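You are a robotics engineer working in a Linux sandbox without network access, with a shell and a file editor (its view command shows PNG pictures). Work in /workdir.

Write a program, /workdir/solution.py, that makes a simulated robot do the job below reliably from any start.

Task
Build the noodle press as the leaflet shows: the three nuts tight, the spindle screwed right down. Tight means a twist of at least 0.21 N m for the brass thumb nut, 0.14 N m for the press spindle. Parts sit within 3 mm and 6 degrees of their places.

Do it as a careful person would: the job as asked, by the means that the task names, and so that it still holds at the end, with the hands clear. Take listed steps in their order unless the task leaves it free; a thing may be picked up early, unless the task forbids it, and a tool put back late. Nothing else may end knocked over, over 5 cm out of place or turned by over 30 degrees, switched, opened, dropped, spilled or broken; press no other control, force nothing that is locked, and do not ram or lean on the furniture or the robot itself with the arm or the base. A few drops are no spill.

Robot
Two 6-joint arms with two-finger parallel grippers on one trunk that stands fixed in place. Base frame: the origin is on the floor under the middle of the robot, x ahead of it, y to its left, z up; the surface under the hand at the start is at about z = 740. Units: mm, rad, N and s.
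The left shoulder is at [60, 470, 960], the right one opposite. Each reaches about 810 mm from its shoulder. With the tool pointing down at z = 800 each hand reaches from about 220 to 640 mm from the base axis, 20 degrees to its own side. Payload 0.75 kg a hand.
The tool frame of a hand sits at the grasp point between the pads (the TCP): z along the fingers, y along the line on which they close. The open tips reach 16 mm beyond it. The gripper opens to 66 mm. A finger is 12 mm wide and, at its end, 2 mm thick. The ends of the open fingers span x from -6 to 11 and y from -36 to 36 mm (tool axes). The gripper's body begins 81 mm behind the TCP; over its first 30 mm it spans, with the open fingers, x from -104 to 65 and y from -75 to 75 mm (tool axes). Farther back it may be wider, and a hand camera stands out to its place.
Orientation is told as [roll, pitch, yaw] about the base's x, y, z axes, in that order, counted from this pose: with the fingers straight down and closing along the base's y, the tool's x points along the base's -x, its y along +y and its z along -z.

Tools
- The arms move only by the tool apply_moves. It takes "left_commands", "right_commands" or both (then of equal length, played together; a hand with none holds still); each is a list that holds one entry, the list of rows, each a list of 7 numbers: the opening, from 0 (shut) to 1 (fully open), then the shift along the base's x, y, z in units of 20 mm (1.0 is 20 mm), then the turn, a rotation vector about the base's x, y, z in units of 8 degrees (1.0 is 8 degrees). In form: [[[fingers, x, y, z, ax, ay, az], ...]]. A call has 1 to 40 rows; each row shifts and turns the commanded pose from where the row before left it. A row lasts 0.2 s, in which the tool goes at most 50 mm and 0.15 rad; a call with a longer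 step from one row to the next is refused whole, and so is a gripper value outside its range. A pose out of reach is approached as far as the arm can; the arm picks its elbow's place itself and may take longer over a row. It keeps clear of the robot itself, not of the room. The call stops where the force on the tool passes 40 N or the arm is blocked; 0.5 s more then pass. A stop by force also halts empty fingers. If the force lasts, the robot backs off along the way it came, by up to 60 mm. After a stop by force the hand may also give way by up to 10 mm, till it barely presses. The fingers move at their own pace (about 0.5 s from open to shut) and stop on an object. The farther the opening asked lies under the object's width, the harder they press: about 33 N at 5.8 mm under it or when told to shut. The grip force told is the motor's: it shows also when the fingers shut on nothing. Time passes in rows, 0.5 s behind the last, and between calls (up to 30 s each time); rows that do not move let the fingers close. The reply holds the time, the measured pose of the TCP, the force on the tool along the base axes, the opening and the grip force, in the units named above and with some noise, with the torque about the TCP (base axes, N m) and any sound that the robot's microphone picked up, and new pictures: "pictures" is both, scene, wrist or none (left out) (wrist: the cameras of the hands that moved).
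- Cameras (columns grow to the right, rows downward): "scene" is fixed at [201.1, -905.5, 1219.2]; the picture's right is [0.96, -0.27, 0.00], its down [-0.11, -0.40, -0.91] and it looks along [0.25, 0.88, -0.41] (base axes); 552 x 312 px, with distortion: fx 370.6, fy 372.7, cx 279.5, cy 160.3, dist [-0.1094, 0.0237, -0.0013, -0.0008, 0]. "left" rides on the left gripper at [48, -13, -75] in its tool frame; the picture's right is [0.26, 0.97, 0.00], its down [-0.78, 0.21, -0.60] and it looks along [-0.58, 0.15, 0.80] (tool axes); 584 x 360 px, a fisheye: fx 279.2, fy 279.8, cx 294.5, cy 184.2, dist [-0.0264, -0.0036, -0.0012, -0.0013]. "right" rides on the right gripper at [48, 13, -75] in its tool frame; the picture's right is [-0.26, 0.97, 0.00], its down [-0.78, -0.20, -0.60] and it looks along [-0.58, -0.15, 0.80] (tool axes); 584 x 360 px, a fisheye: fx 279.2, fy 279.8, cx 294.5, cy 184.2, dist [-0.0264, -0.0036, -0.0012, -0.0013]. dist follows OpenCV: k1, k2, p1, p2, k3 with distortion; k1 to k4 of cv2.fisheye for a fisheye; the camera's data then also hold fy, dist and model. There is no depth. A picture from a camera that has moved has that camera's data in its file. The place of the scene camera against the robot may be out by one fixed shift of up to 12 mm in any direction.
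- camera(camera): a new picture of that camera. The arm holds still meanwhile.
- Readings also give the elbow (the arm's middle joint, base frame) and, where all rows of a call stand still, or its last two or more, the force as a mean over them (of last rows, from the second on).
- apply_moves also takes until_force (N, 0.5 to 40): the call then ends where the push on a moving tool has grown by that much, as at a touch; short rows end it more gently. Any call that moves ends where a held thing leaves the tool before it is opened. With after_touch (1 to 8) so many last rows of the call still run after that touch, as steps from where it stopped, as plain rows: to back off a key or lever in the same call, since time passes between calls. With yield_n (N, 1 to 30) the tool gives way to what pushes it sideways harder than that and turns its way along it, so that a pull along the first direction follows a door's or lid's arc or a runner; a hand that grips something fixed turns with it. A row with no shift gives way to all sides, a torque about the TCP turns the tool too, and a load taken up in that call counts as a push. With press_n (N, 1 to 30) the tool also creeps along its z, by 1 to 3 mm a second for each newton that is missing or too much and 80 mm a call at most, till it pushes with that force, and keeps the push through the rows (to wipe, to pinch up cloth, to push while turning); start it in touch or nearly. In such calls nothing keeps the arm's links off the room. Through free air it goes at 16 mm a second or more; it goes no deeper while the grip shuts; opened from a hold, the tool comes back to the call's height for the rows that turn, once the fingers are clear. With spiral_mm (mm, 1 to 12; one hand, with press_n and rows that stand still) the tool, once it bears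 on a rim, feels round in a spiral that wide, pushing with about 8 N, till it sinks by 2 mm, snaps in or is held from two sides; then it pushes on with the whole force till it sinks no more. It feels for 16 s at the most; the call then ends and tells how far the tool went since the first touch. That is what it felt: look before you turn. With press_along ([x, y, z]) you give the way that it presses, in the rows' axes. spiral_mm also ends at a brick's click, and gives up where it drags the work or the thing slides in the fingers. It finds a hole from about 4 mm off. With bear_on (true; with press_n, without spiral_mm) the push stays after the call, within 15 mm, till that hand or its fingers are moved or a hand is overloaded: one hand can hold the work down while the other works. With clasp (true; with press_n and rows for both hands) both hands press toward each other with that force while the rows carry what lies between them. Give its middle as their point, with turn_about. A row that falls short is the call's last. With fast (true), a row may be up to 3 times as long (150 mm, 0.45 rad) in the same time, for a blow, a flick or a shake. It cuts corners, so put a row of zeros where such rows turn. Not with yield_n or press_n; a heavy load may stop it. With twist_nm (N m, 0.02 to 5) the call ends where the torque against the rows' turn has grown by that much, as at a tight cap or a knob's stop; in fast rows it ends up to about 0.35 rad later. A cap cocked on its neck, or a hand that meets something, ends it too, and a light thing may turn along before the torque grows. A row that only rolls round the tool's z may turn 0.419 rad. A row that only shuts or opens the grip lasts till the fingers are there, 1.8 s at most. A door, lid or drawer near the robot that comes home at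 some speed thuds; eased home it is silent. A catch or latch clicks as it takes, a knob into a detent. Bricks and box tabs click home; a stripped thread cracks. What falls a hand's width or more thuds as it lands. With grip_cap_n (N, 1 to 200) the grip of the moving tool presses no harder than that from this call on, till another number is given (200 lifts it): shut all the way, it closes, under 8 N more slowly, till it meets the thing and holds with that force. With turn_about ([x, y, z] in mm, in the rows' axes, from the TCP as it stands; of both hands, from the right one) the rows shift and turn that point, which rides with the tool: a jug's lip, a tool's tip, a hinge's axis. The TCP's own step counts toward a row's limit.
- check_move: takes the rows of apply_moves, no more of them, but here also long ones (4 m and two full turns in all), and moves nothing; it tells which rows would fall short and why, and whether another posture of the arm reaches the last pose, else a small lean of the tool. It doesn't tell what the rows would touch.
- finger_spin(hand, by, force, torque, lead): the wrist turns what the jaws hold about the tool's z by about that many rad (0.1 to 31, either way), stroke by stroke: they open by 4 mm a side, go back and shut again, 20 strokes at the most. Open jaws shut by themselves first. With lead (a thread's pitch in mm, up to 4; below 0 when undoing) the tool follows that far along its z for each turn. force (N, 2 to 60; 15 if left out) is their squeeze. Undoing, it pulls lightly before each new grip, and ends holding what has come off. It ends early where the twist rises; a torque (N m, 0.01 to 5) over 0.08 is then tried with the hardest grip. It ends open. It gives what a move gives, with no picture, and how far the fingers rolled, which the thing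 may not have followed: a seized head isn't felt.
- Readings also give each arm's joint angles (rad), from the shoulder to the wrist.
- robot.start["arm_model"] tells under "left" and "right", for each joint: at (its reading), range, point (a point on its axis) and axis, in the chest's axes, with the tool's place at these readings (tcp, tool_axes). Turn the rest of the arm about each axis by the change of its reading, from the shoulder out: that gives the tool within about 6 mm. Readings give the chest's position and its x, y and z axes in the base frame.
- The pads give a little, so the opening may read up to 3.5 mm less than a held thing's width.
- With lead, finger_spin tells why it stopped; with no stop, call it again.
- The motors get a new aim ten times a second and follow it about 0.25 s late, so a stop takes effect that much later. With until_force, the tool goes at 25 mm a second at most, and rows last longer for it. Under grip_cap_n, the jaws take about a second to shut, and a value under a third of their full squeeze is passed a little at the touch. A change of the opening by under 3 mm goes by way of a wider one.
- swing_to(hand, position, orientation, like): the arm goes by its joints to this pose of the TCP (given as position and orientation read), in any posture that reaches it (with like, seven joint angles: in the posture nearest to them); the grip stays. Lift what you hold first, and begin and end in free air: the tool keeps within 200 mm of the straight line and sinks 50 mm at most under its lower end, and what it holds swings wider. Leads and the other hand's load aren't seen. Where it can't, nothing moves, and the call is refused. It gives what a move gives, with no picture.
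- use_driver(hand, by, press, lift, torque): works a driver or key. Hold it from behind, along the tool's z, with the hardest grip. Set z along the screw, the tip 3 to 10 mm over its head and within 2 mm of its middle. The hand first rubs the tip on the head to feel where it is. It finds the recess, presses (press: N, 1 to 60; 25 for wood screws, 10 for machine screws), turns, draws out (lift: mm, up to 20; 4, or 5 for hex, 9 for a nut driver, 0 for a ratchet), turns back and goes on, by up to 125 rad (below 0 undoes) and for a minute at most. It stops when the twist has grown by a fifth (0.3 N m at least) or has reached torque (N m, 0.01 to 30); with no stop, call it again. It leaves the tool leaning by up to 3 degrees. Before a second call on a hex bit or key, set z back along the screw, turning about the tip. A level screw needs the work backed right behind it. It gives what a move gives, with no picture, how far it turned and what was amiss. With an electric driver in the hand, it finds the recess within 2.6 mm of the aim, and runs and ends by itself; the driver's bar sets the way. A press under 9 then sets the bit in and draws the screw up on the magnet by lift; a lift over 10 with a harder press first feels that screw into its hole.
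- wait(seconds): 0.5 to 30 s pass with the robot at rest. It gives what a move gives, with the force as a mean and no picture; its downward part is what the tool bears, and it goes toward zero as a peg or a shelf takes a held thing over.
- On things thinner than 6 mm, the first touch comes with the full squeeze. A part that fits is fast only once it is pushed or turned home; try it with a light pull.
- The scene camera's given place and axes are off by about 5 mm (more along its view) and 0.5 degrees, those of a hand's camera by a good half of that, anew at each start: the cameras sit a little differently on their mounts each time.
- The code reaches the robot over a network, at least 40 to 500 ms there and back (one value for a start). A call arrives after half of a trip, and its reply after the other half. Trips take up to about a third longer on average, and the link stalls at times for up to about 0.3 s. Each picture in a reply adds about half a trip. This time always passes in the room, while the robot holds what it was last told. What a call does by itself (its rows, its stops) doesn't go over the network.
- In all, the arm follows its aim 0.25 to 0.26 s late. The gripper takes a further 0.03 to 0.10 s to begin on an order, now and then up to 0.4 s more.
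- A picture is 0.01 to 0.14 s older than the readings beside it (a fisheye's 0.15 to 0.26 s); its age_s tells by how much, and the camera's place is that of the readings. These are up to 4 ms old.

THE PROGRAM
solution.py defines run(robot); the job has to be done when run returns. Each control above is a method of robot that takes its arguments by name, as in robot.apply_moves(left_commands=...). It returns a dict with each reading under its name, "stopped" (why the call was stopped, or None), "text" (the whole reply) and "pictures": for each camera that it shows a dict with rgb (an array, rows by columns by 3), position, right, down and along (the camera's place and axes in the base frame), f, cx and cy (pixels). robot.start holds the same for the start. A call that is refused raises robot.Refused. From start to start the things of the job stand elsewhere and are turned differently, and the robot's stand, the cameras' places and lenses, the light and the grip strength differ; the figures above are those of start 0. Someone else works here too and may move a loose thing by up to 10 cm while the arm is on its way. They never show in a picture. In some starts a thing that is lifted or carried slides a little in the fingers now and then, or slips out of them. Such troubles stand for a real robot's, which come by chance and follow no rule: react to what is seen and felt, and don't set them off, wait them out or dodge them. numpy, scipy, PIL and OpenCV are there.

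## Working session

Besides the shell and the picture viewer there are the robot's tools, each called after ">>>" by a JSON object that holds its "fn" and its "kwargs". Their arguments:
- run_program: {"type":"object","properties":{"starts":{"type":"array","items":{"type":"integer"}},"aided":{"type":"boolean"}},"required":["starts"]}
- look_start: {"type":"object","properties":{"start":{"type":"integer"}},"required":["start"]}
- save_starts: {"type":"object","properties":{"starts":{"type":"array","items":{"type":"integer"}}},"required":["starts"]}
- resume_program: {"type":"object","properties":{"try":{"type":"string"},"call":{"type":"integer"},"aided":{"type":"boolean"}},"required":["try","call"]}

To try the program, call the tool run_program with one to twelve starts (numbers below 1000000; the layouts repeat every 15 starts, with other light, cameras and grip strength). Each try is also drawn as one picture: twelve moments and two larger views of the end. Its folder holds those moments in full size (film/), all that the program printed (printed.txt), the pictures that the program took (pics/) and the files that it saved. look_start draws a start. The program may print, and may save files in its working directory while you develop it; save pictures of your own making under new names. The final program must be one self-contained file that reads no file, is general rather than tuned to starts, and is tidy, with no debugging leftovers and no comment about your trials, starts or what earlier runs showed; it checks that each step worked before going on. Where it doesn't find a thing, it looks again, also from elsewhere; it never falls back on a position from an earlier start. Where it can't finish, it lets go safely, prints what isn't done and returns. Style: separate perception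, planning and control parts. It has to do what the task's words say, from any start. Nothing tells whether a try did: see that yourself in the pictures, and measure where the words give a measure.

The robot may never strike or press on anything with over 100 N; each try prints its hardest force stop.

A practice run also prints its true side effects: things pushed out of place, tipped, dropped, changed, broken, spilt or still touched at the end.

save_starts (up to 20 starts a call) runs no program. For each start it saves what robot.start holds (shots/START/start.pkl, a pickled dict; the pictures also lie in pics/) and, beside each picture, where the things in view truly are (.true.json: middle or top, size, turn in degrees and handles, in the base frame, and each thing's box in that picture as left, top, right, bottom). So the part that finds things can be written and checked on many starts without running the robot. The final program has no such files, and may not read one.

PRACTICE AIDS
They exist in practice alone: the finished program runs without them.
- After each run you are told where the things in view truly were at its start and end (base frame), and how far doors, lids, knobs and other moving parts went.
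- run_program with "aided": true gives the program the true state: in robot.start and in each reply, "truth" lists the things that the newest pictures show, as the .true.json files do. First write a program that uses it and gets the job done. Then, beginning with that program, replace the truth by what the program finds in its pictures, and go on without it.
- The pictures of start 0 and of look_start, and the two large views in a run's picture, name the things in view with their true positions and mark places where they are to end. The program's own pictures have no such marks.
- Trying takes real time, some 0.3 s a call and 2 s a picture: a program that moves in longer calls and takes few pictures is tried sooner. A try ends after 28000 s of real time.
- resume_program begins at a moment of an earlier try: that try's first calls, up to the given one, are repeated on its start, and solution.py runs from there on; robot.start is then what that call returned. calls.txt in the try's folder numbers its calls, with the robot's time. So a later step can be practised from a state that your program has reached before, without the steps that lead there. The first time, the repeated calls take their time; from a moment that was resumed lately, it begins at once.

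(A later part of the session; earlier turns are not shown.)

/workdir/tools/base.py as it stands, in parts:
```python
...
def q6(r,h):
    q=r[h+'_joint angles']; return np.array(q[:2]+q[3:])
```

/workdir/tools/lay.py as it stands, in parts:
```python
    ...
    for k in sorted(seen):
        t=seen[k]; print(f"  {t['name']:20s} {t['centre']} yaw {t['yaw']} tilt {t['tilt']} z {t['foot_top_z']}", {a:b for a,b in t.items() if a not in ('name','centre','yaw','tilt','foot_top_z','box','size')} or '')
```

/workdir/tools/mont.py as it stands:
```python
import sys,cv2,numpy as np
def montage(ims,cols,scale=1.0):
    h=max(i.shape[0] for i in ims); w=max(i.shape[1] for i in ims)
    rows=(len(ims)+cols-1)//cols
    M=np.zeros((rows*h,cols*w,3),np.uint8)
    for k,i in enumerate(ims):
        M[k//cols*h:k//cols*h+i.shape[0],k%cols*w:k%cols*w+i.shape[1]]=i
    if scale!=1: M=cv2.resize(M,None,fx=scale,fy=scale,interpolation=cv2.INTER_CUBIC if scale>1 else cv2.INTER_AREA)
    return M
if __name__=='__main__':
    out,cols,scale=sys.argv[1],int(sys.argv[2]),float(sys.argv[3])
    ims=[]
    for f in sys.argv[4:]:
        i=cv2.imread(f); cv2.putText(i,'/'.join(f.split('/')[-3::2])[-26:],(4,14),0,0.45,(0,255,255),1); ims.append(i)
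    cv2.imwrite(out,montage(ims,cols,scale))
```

>>> {"fn": "run_program", "kwargs": {"starts": [0,15], "aided": true}}

```text
start 0: the program ran to its end; ended at 84 s after 79 calls; force stops 0; side effects: none; picture: runs/004_start0/film.png
truly, at the start (base frame, mm): iron press foot middle [475.0, 5.0, 814.0], turned -89.0 degrees; catch dish middle [375.0, -298.0, 761.0], turned 93.0 degrees; long steel sleeve middle [434.0, 130.0, 780.0], turned -10.0 degrees; short black sleeve middle [311.0, 367.0, 772.0], turned -113.0 degrees; long steel sleeve middle [478.0, 160.0, 780.0], turned 1.0 degrees; short black sleeve middle [318.0, 212.0, 772.0], turned -77.0 degrees; long steel sleeve middle [665.0, 204.0, 749.0], turned 90.0 degrees; short black sleeve middle [535.0, 169.0, 772.0], turned -28.0 degrees; red cup holder middle [542.0, 387.0, 754.0], turned -138.0 degrees; brass noodle cup middle [370.0, -415.0, 773.0], turned 146.0 degrees; piston middle [317.0, 432.0, 776.0], turned -110.0 degrees; blue bridge middle [540.0, -346.0, 762.0], turned -147.0 degrees; brass thumb nut middle [529.0, 260.0, 757.0], turned 90.0 degrees; brass thumb nut middle [458.0, 200.0, 757.0], turned 76.0 degrees; brass thumb nut middle [384.0, 163.0, 757.0], turned 104.0 degrees; press spindle middle [462.0, -161.0, 782.0], turned 161.0 degrees
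truly, at the end (base frame, mm): iron press foot middle [475.0, 5.0, 814.0], turned -89.0 degrees; catch dish middle [375.0, -298.0, 761.0], turned 93.0 degrees; long steel sleeve middle [434.0, 130.0, 780.0], turned -10.0 degrees; short black sleeve middle [311.0, 367.0, 772.0], turned -113.0 degrees; long steel sleeve middle [478.0, 160.0, 780.0], turned 1.0 degrees; short black sleeve middle [318.0, 212.0, 772.0], turned -77.0 degrees; long steel sleeve middle [665.0, 204.0, 749.0], turned 90.0 degrees; short black sleeve middle [535.0, 169.0, 772.0], turned -28.0 degrees; red cup holder middle [542.0, 387.0, 754.0], turned -138.0 degrees; brass noodle cup middle [370.0, -415.0, 773.0], turned 146.0 degrees; piston middle [317.0, 432.0, 776.0], turned -110.0 degrees; blue bridge middle [540.0, -346.0, 762.0], turned -147.0 degrees; brass thumb nut middle [529.0, 260.0, 757.0], turned 90.0 degrees; brass thumb nut middle [384.0, 163.0, 757.0], turned 104.0 degrees; press spindle middle [462.0, -161.0, 782.0], turned 161.0 degrees; press parts board middle [455.0, 267.0, 751.0], turned -90.0 degrees
 [0.03, -0.04, 0.01] w 66.1 0.0 None
[0.18 0.09 2.19 0.   0.87 0.18]
[370, -415, 860] right 52.7 [377.0, -411.0, 863.8] [ 0.52 -0.69 -0.29] F [3.3, 0.5, -0.6] T [-0.04, -0.04, -0.03] w 66.1 0.1 None
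[ 0.28 -0.16  2.63 -0.22  0.39  0.47]
[310, -415, 840] right 54.5 [310.3, -417.3, 843.4] [  0.11 -17.48  -0.06] F [2.9, 1.0, -0.2] T [0.02, 0.06, -0.04] w 66.1 0.2 None
[0.79 0.12 1.76 0.   1.26 0.19]
[330, -200, 960] right 57.0 [328.6, -202.6, 955.9] [-0.11  0.11 34.03] F [-3.4, -2.9, -1.7] T [0.01, -0.09, -0.05] w 66.1 0.1 None
[0.87 0.58 1.15 0.   1.41 0.07]
[390, -80, 930] right 59.0 [391.2, -80.4, 927.6] [ 0.4   0.52 45.78] F [-3.1, -5.2, -1.0] T [-0.02, -0.06, -0.05] w 66.1 0.1 None
[ 0.85  0.6   1.14 -0.02  1.1   0.06]
[440, -40, 930] right 60.7 [436.9, -35.0, 930.1] [  0.   -17.48  46.47] F [-1.4, -1.5, -0.6] T [-0.02, 0.07, -0.04] w 66.1 0.1 None
[0.79 0.09 1.66 0.   1.39 0.19]
[330, -200, 1000] right 63.1 [334.7, -199.0, 999.4] [-0.52  0.4  34.89] F [3.3, 3.7, 1.1] T [0.01, -0.05, 0.07] w 66.1 0.0 None
[ 0.18  0.52  1.53 -0.    1.09  0.18]
[520, 387, 850] left 65.8 [513.8, 386.0, 846.3] [-0.52  0.69  0.  ] F [-4.9, 0.6, 0.0] T [0.03, 0.06, 0.0] w 66.1 0.0 None
[ 0.27  0.29  2.24 -0.78  0.18  1.01]
[460, 387, 810] left 68.2 [463.9, 390.2, 809.2] [  0.4  -28.99   0.  ] F [3.1, 0.2, -1.4] T [0.05, 0.08, 0.05] w 66.1 0.1 None
[ 0.44  0.69  1.41 -0.    1.04  0.44]
[510, 260, 800] left 70.4 [507.5, 262.5, 802.1] [ 0.23 -0.11  0.29] F [-4.3, 2.5, 0.9] T [0.01, -0.02, 0.03] w 66.1 0.0 None
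[ 0.49  0.38  1.59 -0.    1.17  0.49]
[450, 260, 900] left 72.1 [452.7, 256.4, 894.0] [-0.11  0.4   0.11] F [4.4, -3.0, 0.3] T [0.02, 0.04, 0.05] w 66.1 0.2 None
[ 0.73  0.57  1.46 -0.    1.12  0.23]
[420, 150, 850] left 74.2 [417.1, 153.0, 855.2] [ -0.29   0.17 -28.48] F [-4.4, 3.2, 1.6] T [0.02, 0.08, 0.05] w 66.1 0.1 None
[ 0.21 -0.14  2.42 -0.    0.86  0.21]
[300, 420, 870] left 77.0 [303.6, 414.4, 874.1] [-0.11 -0.69 -0.52] F [2.4, -0.4, -1.0] T [0.05, 0.0, 0.04] w 66.1 0.1 None
[ 0.3  -0.26  2.73 -0.23  0.4   0.5 ]
[280, 420, 840] left 78.7 [280.8, 423.4, 841.3] [  0.   -17.59   0.11] F [3.1, -0.2, 0.0] T [0.03, 0.07, -0.02] w 66.1 0.0 None
[ 0.2   0.03  1.92 -0.    1.2   0.2 ]
[400, 400, 950] left 80.9 [394.2, 398.1, 946.5] [-0.11  0.52 -0.52] F [-4.0, 0.1, -1.0] T [-0.01, -0.06, -0.02] w 66.1 0.0 None
[ 0.42  0.76  1.12 -0.01  0.86  0.03]
[620, 220, 860] left 83.6 [622.0, 223.6, 853.3] [ -0.29 -22.57 -22.23] F [-6.3, 1.5, 1.6] T [-0.02, -0.04, 0.05] w 66.1 0.0 None

start 15: the program ran to its end; ended at 102 s after 79 calls; force stops 0; side effects: none; picture: runs/004_start15/film.png
truly, at the start (base frame, mm): iron press foot middle [475.0, 5.0, 814.0], turned -89.0 degrees; catch dish middle [375.0, -298.0, 761.0], turned 93.0 degrees; long steel sleeve middle [434.0, 130.0, 780.0], turned -10.0 degrees; short black sleeve middle [311.0, 367.0, 772.0], turned -113.0 degrees; long steel sleeve middle [478.0, 160.0, 780.0], turned 1.0 degrees; short black sleeve middle [318.0, 212.0, 772.0], turned -77.0 degrees; long steel sleeve middle [665.0, 204.0, 749.0], turned 90.0 degrees; short black sleeve middle [535.0, 169.0, 772.0], turned -28.0 degrees; red cup holder middle [542.0, 387.0, 754.0], turned -138.0 degrees; brass noodle cup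 middle [370.0, -415.0, 773.0], turned 146.0 degrees; piston middle [317.0, 432.0, 776.0], turned -110.0 degrees; blue bridge middle [540.0, -346.0, 762.0], turned -147.0 degrees; brass thumb nut middle [529.0, 260.0, 757.0], turned 90.0 degrees; brass thumb nut middle [458.0, 200.0, 757.0], turned 76.0 degrees; brass thumb nut middle [384.0, 163.0, 757.0], turned 104.0 degrees; press spindle middle [462.0, -161.0, 782.0], turned 161.0 degrees
truly, at the end (base frame, mm): iron press foot middle [475.0, 5.0, 814.0], turned -89.0 degrees; catch dish middle [375.0, -298.0, 761.0], turned 93.0 degrees; long steel sleeve middle [434.0, 130.0, 780.0], turned -10.0 degrees; short black sleeve middle [311.0, 367.0, 772.0], turned -113.0 degrees; long steel sleeve middle [478.0, 160.0, 780.0], turned 1.0 degrees; short black sleeve middle [318.0, 212.0, 772.0], turned -77.0 degrees; long steel sleeve middle [665.0, 204.0, 749.0], turned 90.0 degrees; short black sleeve middle [535.0, 169.0, 772.0], turned -28.0 degrees; red cup holder middle [542.0, 387.0, 754.0], turned -138.0 degrees; brass noodle cup middle [370.0, -415.0, 773.0], turned 146.0 degrees; piston middle [317.0, 432.0, 776.0], turned -110.0 degrees; blue bridge middle [540.0, -346.0, 762.0], turned -147.0 degrees; brass thumb nut middle [529.0, 260.0, 757.0], turned 90.0 degrees; brass thumb nut middle [384.0, 163.0, 757.0], turned 104.0 degrees; press spindle middle [462.0, -161.0, 782.0], turned 161.0 degrees; press parts board middle [455.0, 267.0, 751.0], turned -90.0 degrees
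0.04, -0.06, -0.05] w 66.0 0.0 None
[0.18 0.09 2.19 0.   0.87 0.18]
[370, -415, 860] right 63.4 [377.1, -409.7, 863.5] [ 0.63 -0.8   0.  ] F [3.5, 0.8, -0.5] T [-0.03, -0.06, -0.01] w 66.0 0.0 None
[ 0.28 -0.16  2.63 -0.22  0.39  0.47]
[310, -415, 840] right 65.6 [308.7, -417.2, 843.8] [ -0.11 -17.42   0.  ] F [2.2, -0.1, -0.6] T [-0.03, 0.05, 0.0] w 66.0 0.1 None
[0.79 0.12 1.76 0.   1.26 0.19]
[330, -200, 960] right 68.7 [329.6, -203.8, 954.7] [ 0.29  0.11 34.09] F [-2.4, -3.5, -0.8] T [0.0, -0.06, -0.06] w 66.0 0.0 None
[0.87 0.58 1.15 0.   1.41 0.07]
[390, -80, 930] right 71.1 [391.6, -78.9, 927.3] [ 0.29  0.29 45.89] F [-4.0, -4.8, -0.9] T [0.03, -0.05, -0.03] w 66.0 0.1 None
[ 0.85  0.6   1.14 -0.02  1.1   0.06]
[440, -40, 930] right 73.3 [434.3, -36.3, 930.6] [ -0.29 -16.39  46.7 ] F [-3.8, -4.4, -0.1] T [-0.04, 0.03, 0.02] w 66.0 0.1 None
[0.79 0.09 1.66 0.   1.39 0.19]
[330, -200, 1000] right 76.2 [337.0, -196.4, 1002.6] [-0.4  -0.57 34.43] F [3.3, 2.9, 0.6] T [0.02, 0.0, 0.05] w 66.0 0.0 None
[ 0.18  0.52  1.53 -0.    1.09  0.18]
[520, 387, 850] left 79.5 [515.3, 385.2, 849.4] [-0.52  0.29 -0.11] F [-5.9, 0.8, -0.5] T [0.01, 0.03, 0.05] w 66.0 0.0 None
[ 0.27  0.29  2.24 -0.78  0.18  1.01]
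[460, 387, 810] left 82.2 [462.5, 391.7, 807.6] [  0.63 -28.71  -0.17] F [3.4, -0.4, -3.2] T [0.06, 0.01, 0.0] w 66.0 0.0 None
[ 0.44  0.69  1.41 -0.    1.04  0.44]
[510, 260, 800] left 84.9 [506.9, 263.6, 800.5] [-0.11  0.    0.63] F [-4.1, 2.7, 0.7] T [0.01, -0.03, -0.01] w 66.0 0.0 None
[ 0.49  0.38  1.59 -0.    1.17  0.49]
[450, 260, 900] left 87.1 [456.5, 258.4, 894.6] [ 0.4   0.4  -0.17] F [4.9, -2.0, -0.7] T [-0.02, -0.07, -0.08] w 66.0 0.0 None
[ 0.73  0.57  1.46 -0.    1.12  0.23]
[420, 150, 850] left 89.8 [415.0, 150.5, 856.3] [ -0.63  -0.29 -28.19] F [-3.9, 3.4, 0.2] T [0.05, 0.06, 0.01] w 66.0 0.0 None
[ 0.21 -0.14  2.42 -0.    0.86  0.21]
[300, 420, 870] left 93.0 [302.9, 413.3, 873.9] [ 0.11 -0.23 -0.69] F [3.5, -1.3, -0.1] T [-0.04, 0.07, 0.08] w 66.0 0.0 None
[ 0.3  -0.26  2.73 -0.23  0.4   0.5 ]
[280, 420, 840] left 95.2 [281.0, 423.2, 841.4] [  0.11 -17.3    0.  ] F [4.4, 0.1, -0.1] T [0.03, 0.09, 0.02] w 66.0 0.1 None
[ 0.2   0.03  1.92 -0.    1.2   0.2 ]
[400, 400, 950] left 97.9 [397.1, 397.4, 945.6] [-0.17  0.23 -0.23] F [-4.4, 0.1, -0.7] T [0.02, -0.03, 0.05] w 66.0 0.1 None
[ 0.42  0.76  1.12 -0.01  0.86  0.03]
[620, 220, 860] left 101.2 [617.8, 226.2, 852.6] [ -0.17 -22.29 -22.29] F [-5.8, 2.3, 0.9] T [0.04, 0.09, 0.06] w 66.0 0.1 None
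```

```bash
cd /workdir; ls -l --time-style=full-iso runs/004_start*/{log.pkl,solution.py,printed.txt}; head -30 runs/004_start0/printed.txt | cut -c1-110; ls runs/004_start0/pics/*.png | tr '\n' ' '; python3 -c "
import cv2,glob,numpy as np
f=sorted(glob.glob('runs/004_start0/pics/*right.png'))[1:4]
ims=[cv2.resize(cv2.rotate(cv2.imread(x),cv2.ROTATE_180),None,fx=2,fy=2,interpolation=cv2.INTER_CUBIC) for x in f[:2]]
cv2.imwrite('view/a.png',np.vstack(ims))"
```

```text
-rw-r--r-- 1 agent agent 17877857 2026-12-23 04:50:23.371110670 +0000 runs/004_start0/log.pkl
-rw-r--r-- 1 agent agent     7466 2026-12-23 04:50:22.155110724 +0000 runs/004_start0/printed.txt
-rw-r--r-- 1 agent agent     4831 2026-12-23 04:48:35.833116674 +0000 runs/004_start0/solution.py
-rw-r--r-- 1 agent agent 17877705 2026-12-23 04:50:38.467109992 +0000 runs/004_start15/log.pkl
-rw-r--r-- 1 agent agent     7475 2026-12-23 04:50:37.158154430 +0000 runs/004_start15/printed.txt
-rw-r--r-- 1 agent agent     4831 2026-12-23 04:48:35.695547888 +0000 runs/004_start15/solution.py
+.5x right 1.0 [325.7, -136.4, 1048.7] [-0.8  0.8  0.4] F [0.3, -0.6, 0.2] T [-0.06, 0.03, -0.01] w 66.1 0.1 N
+.5x right 2.0 [325.7, -136.4, 1048.7] [-0.8  0.8  0.4] F [-1.4, -0.1, -0.4] T [-0.06, -0.04, -0.04] w 66.1 0.
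+.5x right 3.0 [325.7, -136.3, 1048.8] [-0.8  0.8  0.4] F [0.0, -0.1, -0.5] T [-0.05, 0.0, -0.04] w 66.1 0.1 N
+.5x right 4.0 [325.8, -136.3, 1048.8] [-0.8  0.8  0.4] F [-1.2, -1.4, -0.2] T [-0.02, 0.0, -0.04] w 66.1 0.0 
+.5x right 5.0 [326.1, -136.4, 1048.8] [-0.8  0.8  0.4] F [-1.7, -1.8, -0.6] T [-0.01, -0.07, -0.02] w 66.1 0.
+.5x right 6.0 [326.1, -136.4, 1048.8] [-0.8  0.8  0.4] F [-0.8, -1.5, -0.7] T [-0.02, -0.01, -0.09] w 66.1 0.
+.5x right 7.0 [326.2, -136.4, 1049.0] [-0.8  0.8  0.4] F [-3.1, -3.8, -2.5] T [-0.06, -0.04, -0.09] w 66.1 0.
+.5x right 8.0 [327.2, -136.7, 1049.2] [-0.8  0.8  0.4] F [-4.4, -3.6, -0.9] T [0.0, -0.01, -0.09] w 66.1 0.1 
-.5x right 9.0 [327.3, -136.7, 1049.2] [-0.8  0.8  0.4] F [-2.3, -2.9, -1.1] T [0.0, 0.0, -0.03] w 66.1 0.0 No
-.5x right 10.0 [327.4, -136.7, 1049.3] [-0.8  0.8  0.4] F [-2.3, -1.8, -1.3] T [-0.01, -0.04, -0.03] w 66.1 0
-.5x right 11.0 [327.4, -136.7, 1049.3] [-0.8  0.8  0.4] F [-0.5, -1.4, 0.1] T [-0.04, 0.0, -0.02] w 66.1 0.1 
-.5x right 12.0 [327.4, -136.7, 1049.3] [-0.8  0.8  0.4] F [0.0, -0.6, 0.3] T [-0.02, -0.03, -0.02] w 66.1 0.0
-.5x right 13.0 [327.4, -136.7, 1049.3] [-0.8  0.8  0.4] F [0.2, 0.6, -0.1] T [-0.05, -0.02, -0.03] w 66.1 0.0
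-.5x right 14.0 [327.4, -136.7, 1049.3] [-0.8  0.8  0.4] F [-0.2, -0.2, -0.2] T [-0.02, 0.01, -0.01] w 66.1 0.
-.5x right 15.0 [327.4, -136.7, 1049.2] [-0.8  0.8  0.4] F [1.1, 0.6, -0.1] T [-0.05, 0.0, 0.02] w 66.1 0.0 No
-.5x right 16.0 [327.4, -136.7, 1049.2] [-0.8  0.8  0.4] F [1.2, 0.7, -0.2] T [-0.05, -0.01, 0.03] w 66.1 0.1 
-1z right 17.1 [327.7, -136.2, 1049.1] [-0.57  0.69  0.4 ] F [1.4, 1.4, 1.7] T [-0.02, 0.0, 0.01] w 66.1 0.0 N
-1z right 18.1 [327.8, -136.1, 1047.6] [-0.57  0.69  0.4 ] F [2.2, 2.1, 2.0] T [-0.05, -0.01, -0.01] w 66.1 0.
-1z right 19.1 [327.5, -136.2, 1046.3] [-0.69  0.8   0.4 ] F [2.0, 2.5, 1.5] T [-0.04, 0.04, 0.03] w 66.1 0.0 
-1z right 20.1 [327.6, -136.2, 1045.3] [-0.69  0.8   0.4 ] F [2.5, 1.8, 1.6] T [-0.03, 0.02, 0.04] w 66.1 0.0 
-1z right 21.1 [327.8, -135.8, 1045.2] [-0.57  0.74  0.4 ] F [1.5, 0.5, 1.1] T [-0.08, 0.0, 0.0] w 66.1 0.0 No
-1z right 22.1 [327.7, -136.0, 1043.4] [-0.69  0.74  0.4 ] F [2.4, 1.9, 2.0] T [-0.05, 0.02, 0.07] w 66.1 0.0 
+1z right 23.1 [327.5, -136.1, 1043.3] [-0.69  0.8   0.4 ] F [0.3, 1.9, 1.1] T [0.07, -0.03, 0.0] w 66.1 0.1 N
+1z right 24.1 [327.1, -136.8, 1043.1] [-0.8   0.92  0.4 ] F [1.2, 0.1, -0.6] T [0.0, 0.0, 0.03] w 66.1 0.2 No
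+1z right 25.1 [326.6, -137.3, 1043.2] [-1.03  1.03  0.4 ] F [-0.7, -1.3, -0.9] T [0.01, -0.04, 0.01] w 66.1 0
+1z right 26.1 [326.0, -137.8, 1043.5] [-1.2  1.2  0.4] F [-1.9, -2.2, -2.0] T [0.01, 0.01, 0.03] w 66.1 0.0 N
+1z right 27.1 [326.0, -137.7, 1043.7] [-1.2   1.09  0.4 ] F [-0.6, -1.3, -0.7] T [0.04, -0.02, 0.02] w 66.1 0
+1z right 28.1 [325.9, -137.9, 1045.1] [-1.2  1.2  0.4] F [-1.4, -2.7, -2.3] T [0.01, -0.01, 0.02] w 66.1 0.1 
 left 29.9 [330.9, 330.1, 1051.9] [-0.23  0.29  0.11] F [3.3, -2.9, 0.2] T [0.01, 0.03, 0.01] w 66.1 0.0 None
[ 0.72  0.58  1.07 -0.19  0.81  0.3 ]
runs/004_start0/pics/000_left.png runs/004_start0/pics/000_right.png runs/004_start0/pics/000_scene.png runs/004_start0/pics/037_right.png runs/004_start0/pics/039_right.png runs/004_start0/pics/041_right.png runs/004_start0/pics/044_right.png runs/004_start0/pics/046_right.png runs/004_start0/pics/048_right.png runs/004_start0/pics/051_right.png runs/004_start0/pics/053_right.png runs/004_start0/pics/055_right.png runs/004_start0/pics/058_right.png runs/004_start0/pics/060_right.png runs/004_start0/pics/062_right.png runs/004_start0/pics/065_right.png runs/004_start0/pics/067_right.png runs/004_start0/pics/069_right.png runs/004_start0/pics/072_right.png runs/004_start0/pics/074_left.png runs/004_start0/pics/077_left.png runs/004_start0/pics/079_left.png runs/004_start0/pics/081_left.png runs/004_start0/pics/084_left.png runs/004_start0/pics/086_left.png runs/004_start0/pics/088_left.png runs/004_start0/pics/091_left.png runs/004_start0/pics/093_left.png 
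```

View /workdir/view/a.png

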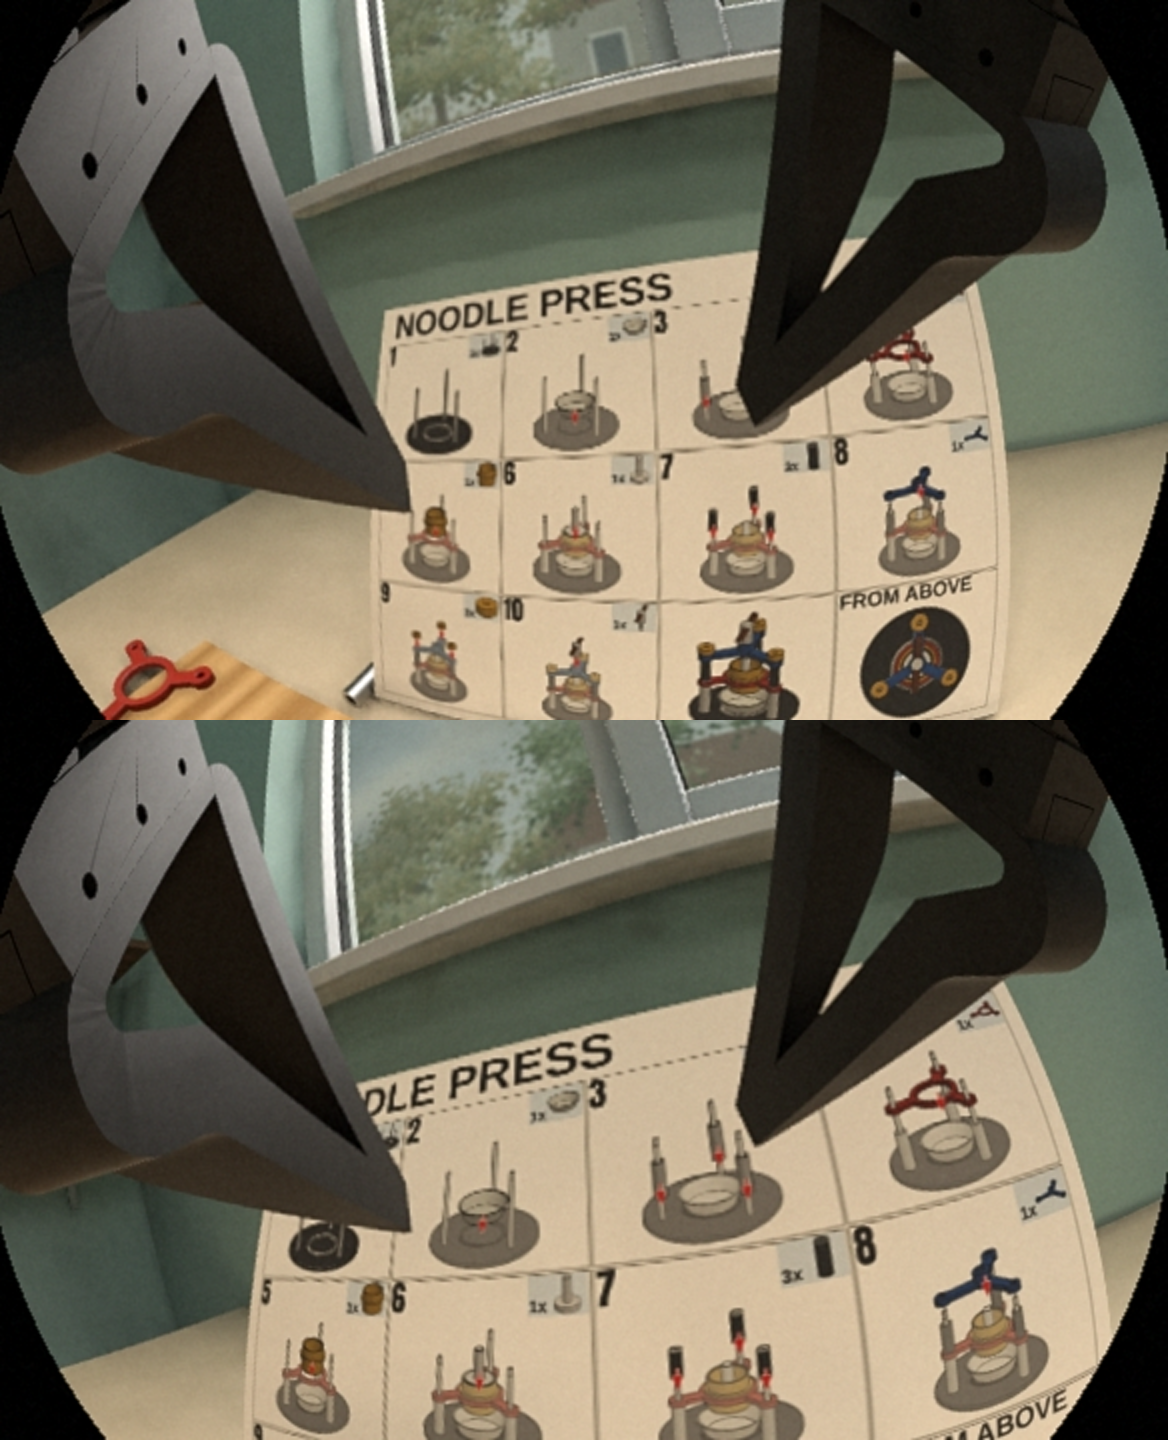

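```bash
cd /workdir; P=runs/004_start0/pics; python3 tools/mont.py view/a.png 3 1.15 $P/0{46,48,53,55,58,60,62,67,69}_right.png;  python3 tools/mont.py view/b.png 3 1.15 $P/0{74,77,79,81,84,86,88,91,93}_left.png
```

```text
(no output)
```

View /workdir/view/a.png

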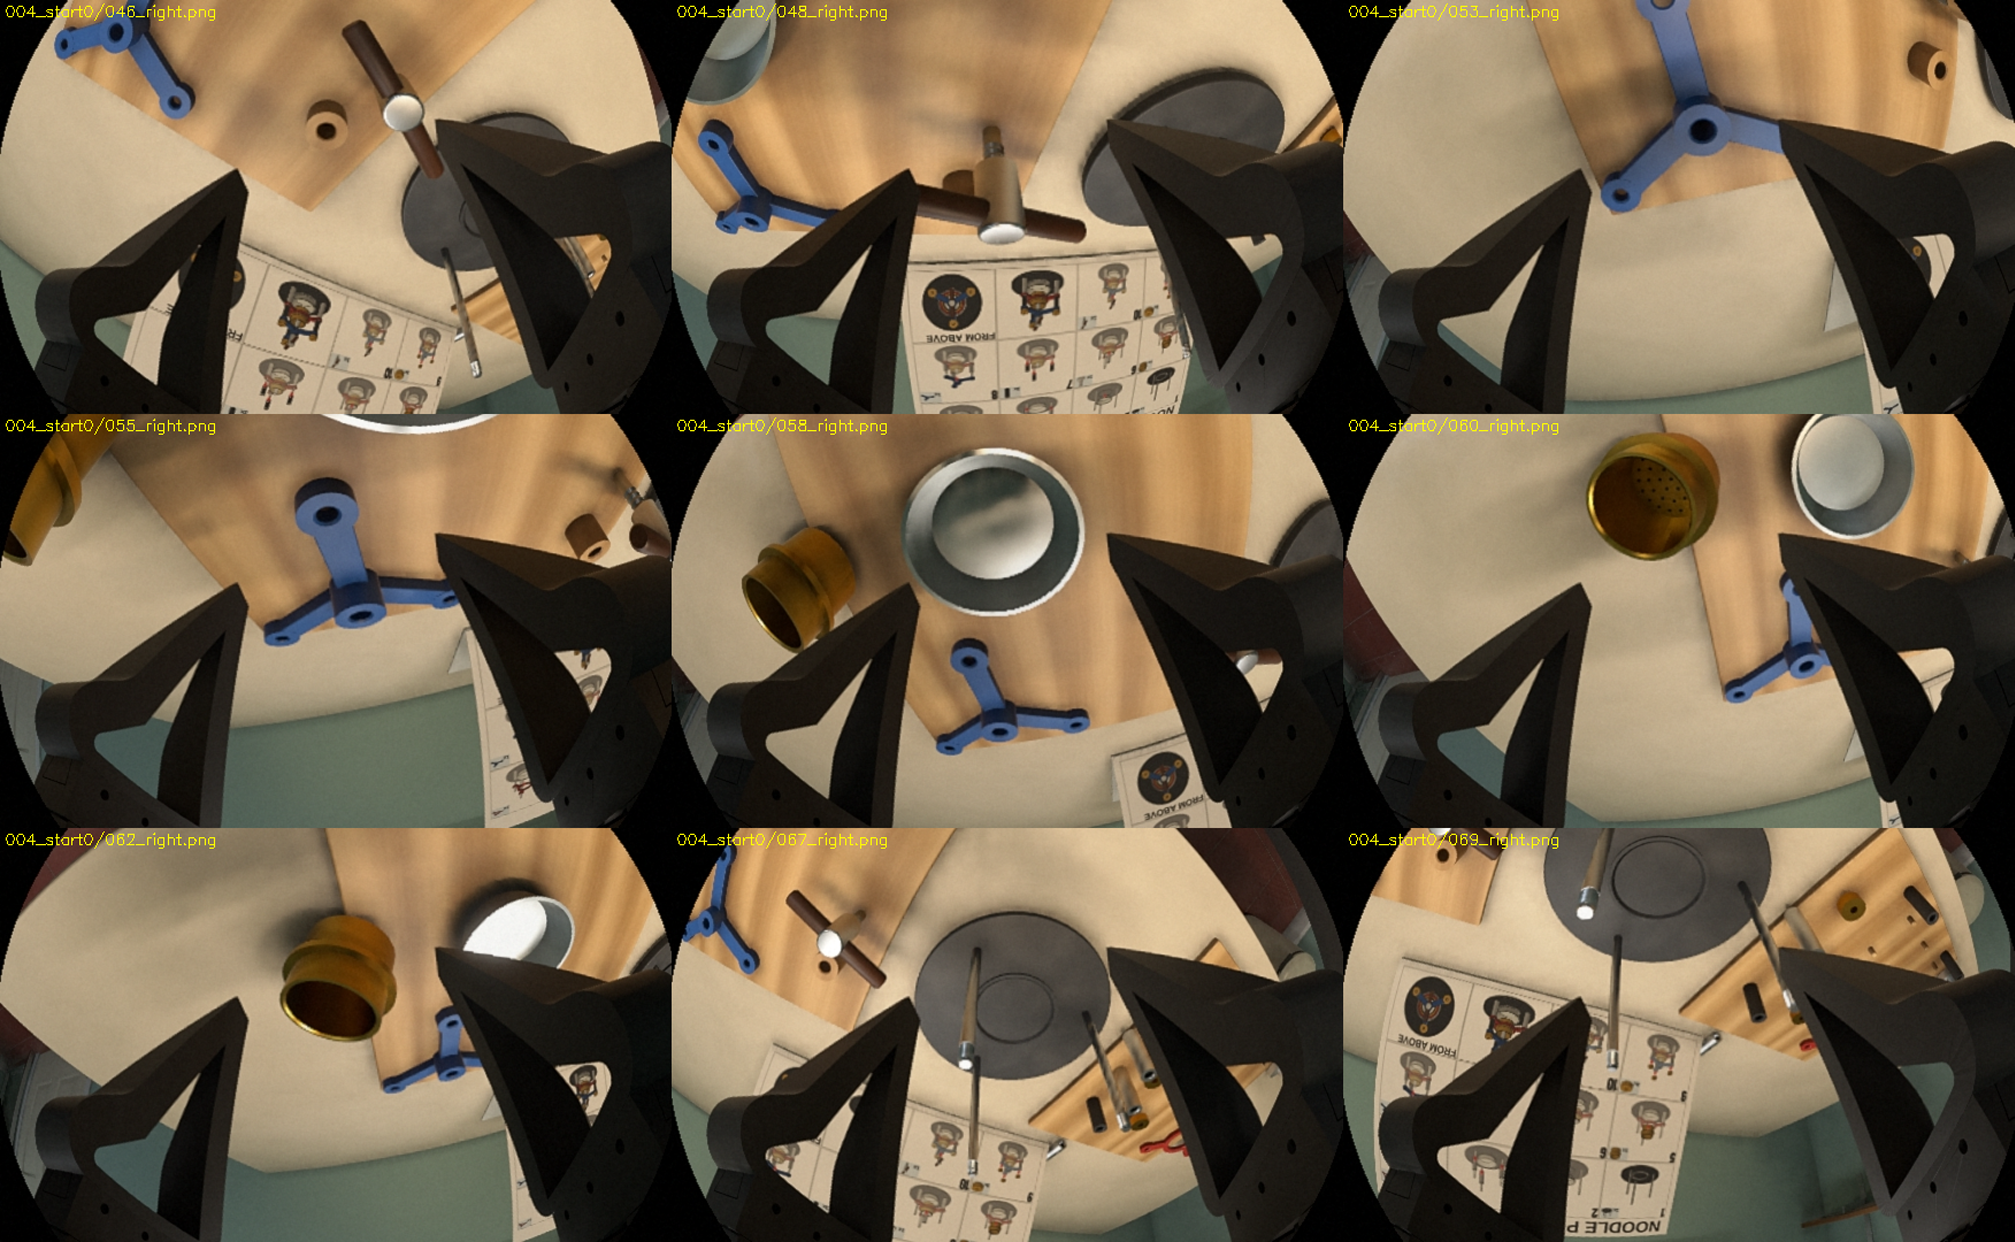

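View /workdir/view/b.png

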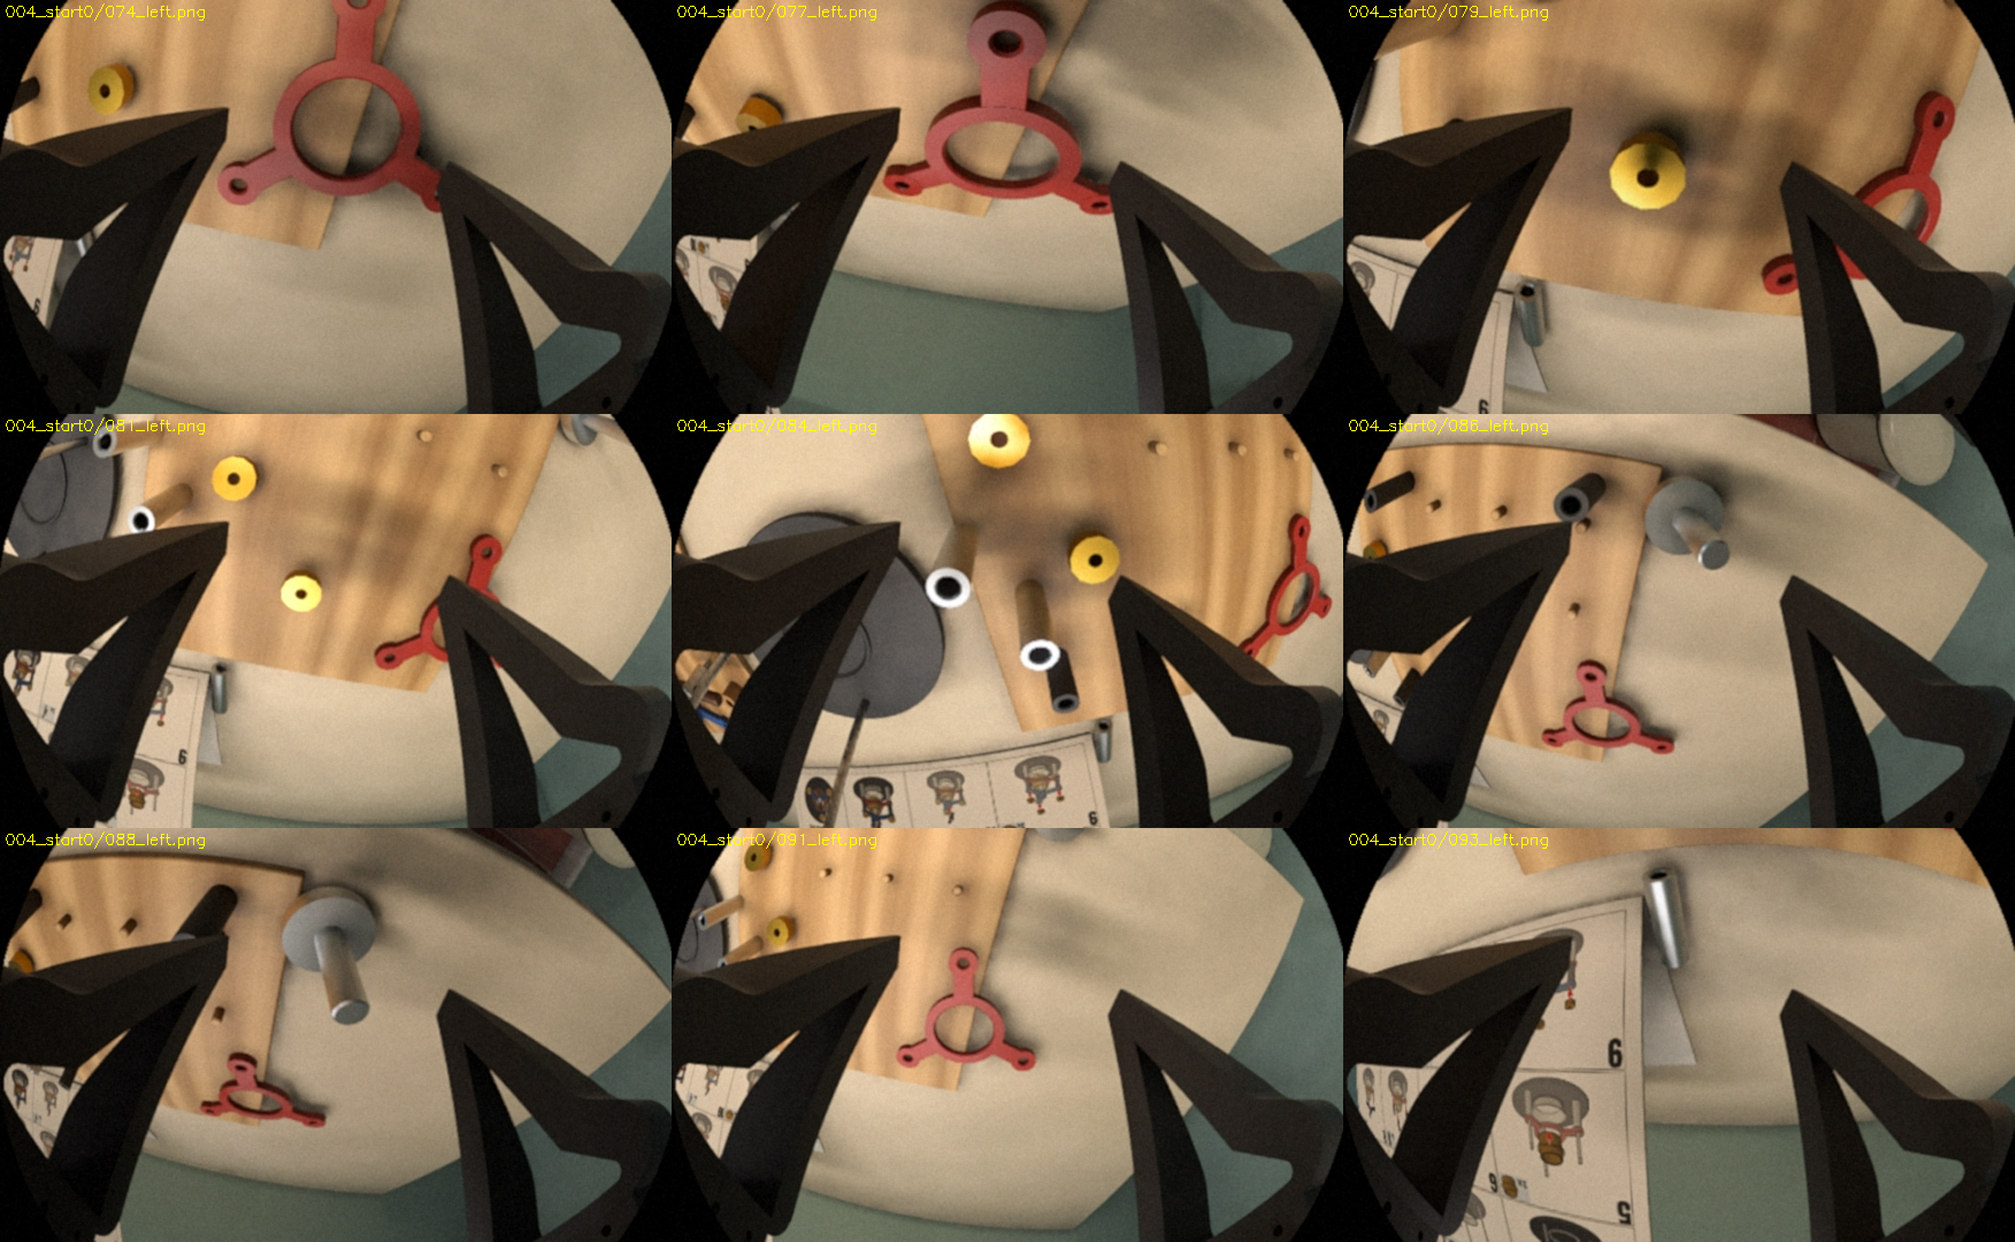

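```bash
cd /workdir; cat > tools/vis.py <<'E'
import numpy as np, cv2, pickle
from scipy.spatial.transform import Rotation as Rot
exec(open('/workdir/tools/base.py').read())
def expm(v): return Rot.from_rotvec(v).as_matrix()
class View:
    def __init__(s,pic):
        s.rgb=np.asarray(pic['rgb']); s.p=np.array(pic['position'],float)
        R=np.array([pic['right'],pic['down'],pic['along']],float).T; u,_,vt=np.linalg.svd(R); s.R=u@vt
        s.p0,s.R0=s.p.copy(),s.R.copy()
        s.f=np.array([pic['f'],pic['fy']]); s.c=np.array([pic['cx'],pic['cy']]); s.k=np.array(pic['dist'])
        s.img=cv2.GaussianBlur(np.sqrt(s.rgb.astype(np.float32)+6)*16,(0,0),0.6)
    def proj(s,P,p=None,R=None):
        C=(P-(s.p if p is None else p))@(s.R if R is None else R)
        r=np.hypot(C[...,0],C[...,1])+1e-9; t=np.arctan2(r,C[...,2]); t2=np.minimum(t,1.4)**2; k=s.k
        d=t*(1+t2*(k[0]+t2*(k[1]+t2*(k[2]+t2*k[3]))))
        return C[...,:2]*(d/r)[...,None]*s.f+s.c
    def rays(s,uv):
        m=(np.asarray(uv,float)-s.c)/s.f; d=np.linalg.norm(m,axis=-1)+1e-12; t=d.copy(); k=s.k
        for _ in range(8):
            t2=t*t; t=d/(1+t2*(k[0]+t2*(k[1]+t2*(k[2]+t2*k[3]))))
        return np.concatenate([m*(np.sin(t)/d)[...,None],np.cos(t)[...,None]],-1)@s.R.T
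    def hit(s,uv,z):
        d=s.rays(uv); return s.p+d*((z-s.p[2])/d[...,2])[...,None]
    def ortho(s,x0,x1,y0,y1,z,res=0.5):
        X,Y=np.meshgrid(np.arange(x1,x0,-res),np.arange(y1,y0,-res),indexing='ij')
        uv=s.proj(np.stack([X,Y,np.full_like(X,z)],-1)).astype(np.float32)
        return cv2.remap(s.rgb,uv[...,0],uv[...,1],cv2.INTER_CUBIC)
def load(run):
    L=pickle.load(open(run+'/log.pkl','rb')); out=[]; last=None
    for e in L:
        r=e[-1]
        if 'left_position' in r: last=r
        for h,pic in (r.get('pictures') or {}).items():
            if h=='scene': continue
            v=View(pic); v.hand=h; v.read=last; v.truth=r.get('truth'); v.q=q6(last,h); out.append(v)
    return out
E
cat > /tmp/t.py <<'E'
exec(open('tools/vis.py').read())
exec(open('tools/mont.py').read().split('if __name__')[0])
V=load('runs/004_start0')
print(V[5].truth[:3])
ims=[]
for i in [0,1,6,8,10,14,15,18,19,21,22,24]:
    v=V[i]; im=v.rgb[...,::-1].copy()
    for t in V[0].truth:
        c=np.array(t['centre']); r=t['size'][0]/2; a=np.linspace(0,6.28,40)
        if t['tilt']>0: continue
        z=t['foot_top_z'][1] if 'foot' not in t['name'] else 752
        P=np.stack([c[0]+r*np.cos(a),c[1]+r*np.sin(a),z+0*a],1)
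        if 'red' in t['name'] or 'blue' in t['name']: P=c+(P-c)*0.1
        cv2.polylines(im,[(v.proj(P)*16).astype(np.int32)],True,(0,255,0),1,cv2.LINE_AA,4)
    cv2.putText(im,str(i),(4,14),0,0.5,(0,255,255)); ims.append(im)
cv2.imwrite('view/a.png',montage(ims,3))
E
python3 /tmp/t.py
```

```text
[{'name': 'iron press foot', 'centre': [475.0, 5.0, 814.0], 'size': [190.0, 190.0, 149.0], 'yaw': -89.0, 'tilt': 0, 'foot_top_z': [740.0, 889.0]}, {'name': 'catch dish', 'centre': [375.0, -298.0, 761.0], 'size': [89.0, 89.0, 23.0], 'yaw': 93.0, 'tilt': 0, 'foot_top_z': [750.0, 773.0]}, {'name': 'long steel sleeve', 'centre': [434.0, 130.0, 780.0], 'size': [18.0, 18.0, 60.0], 'yaw': -10.0, 'tilt': 0, 'foot_top_z': [750.0, 810.0]}]
```

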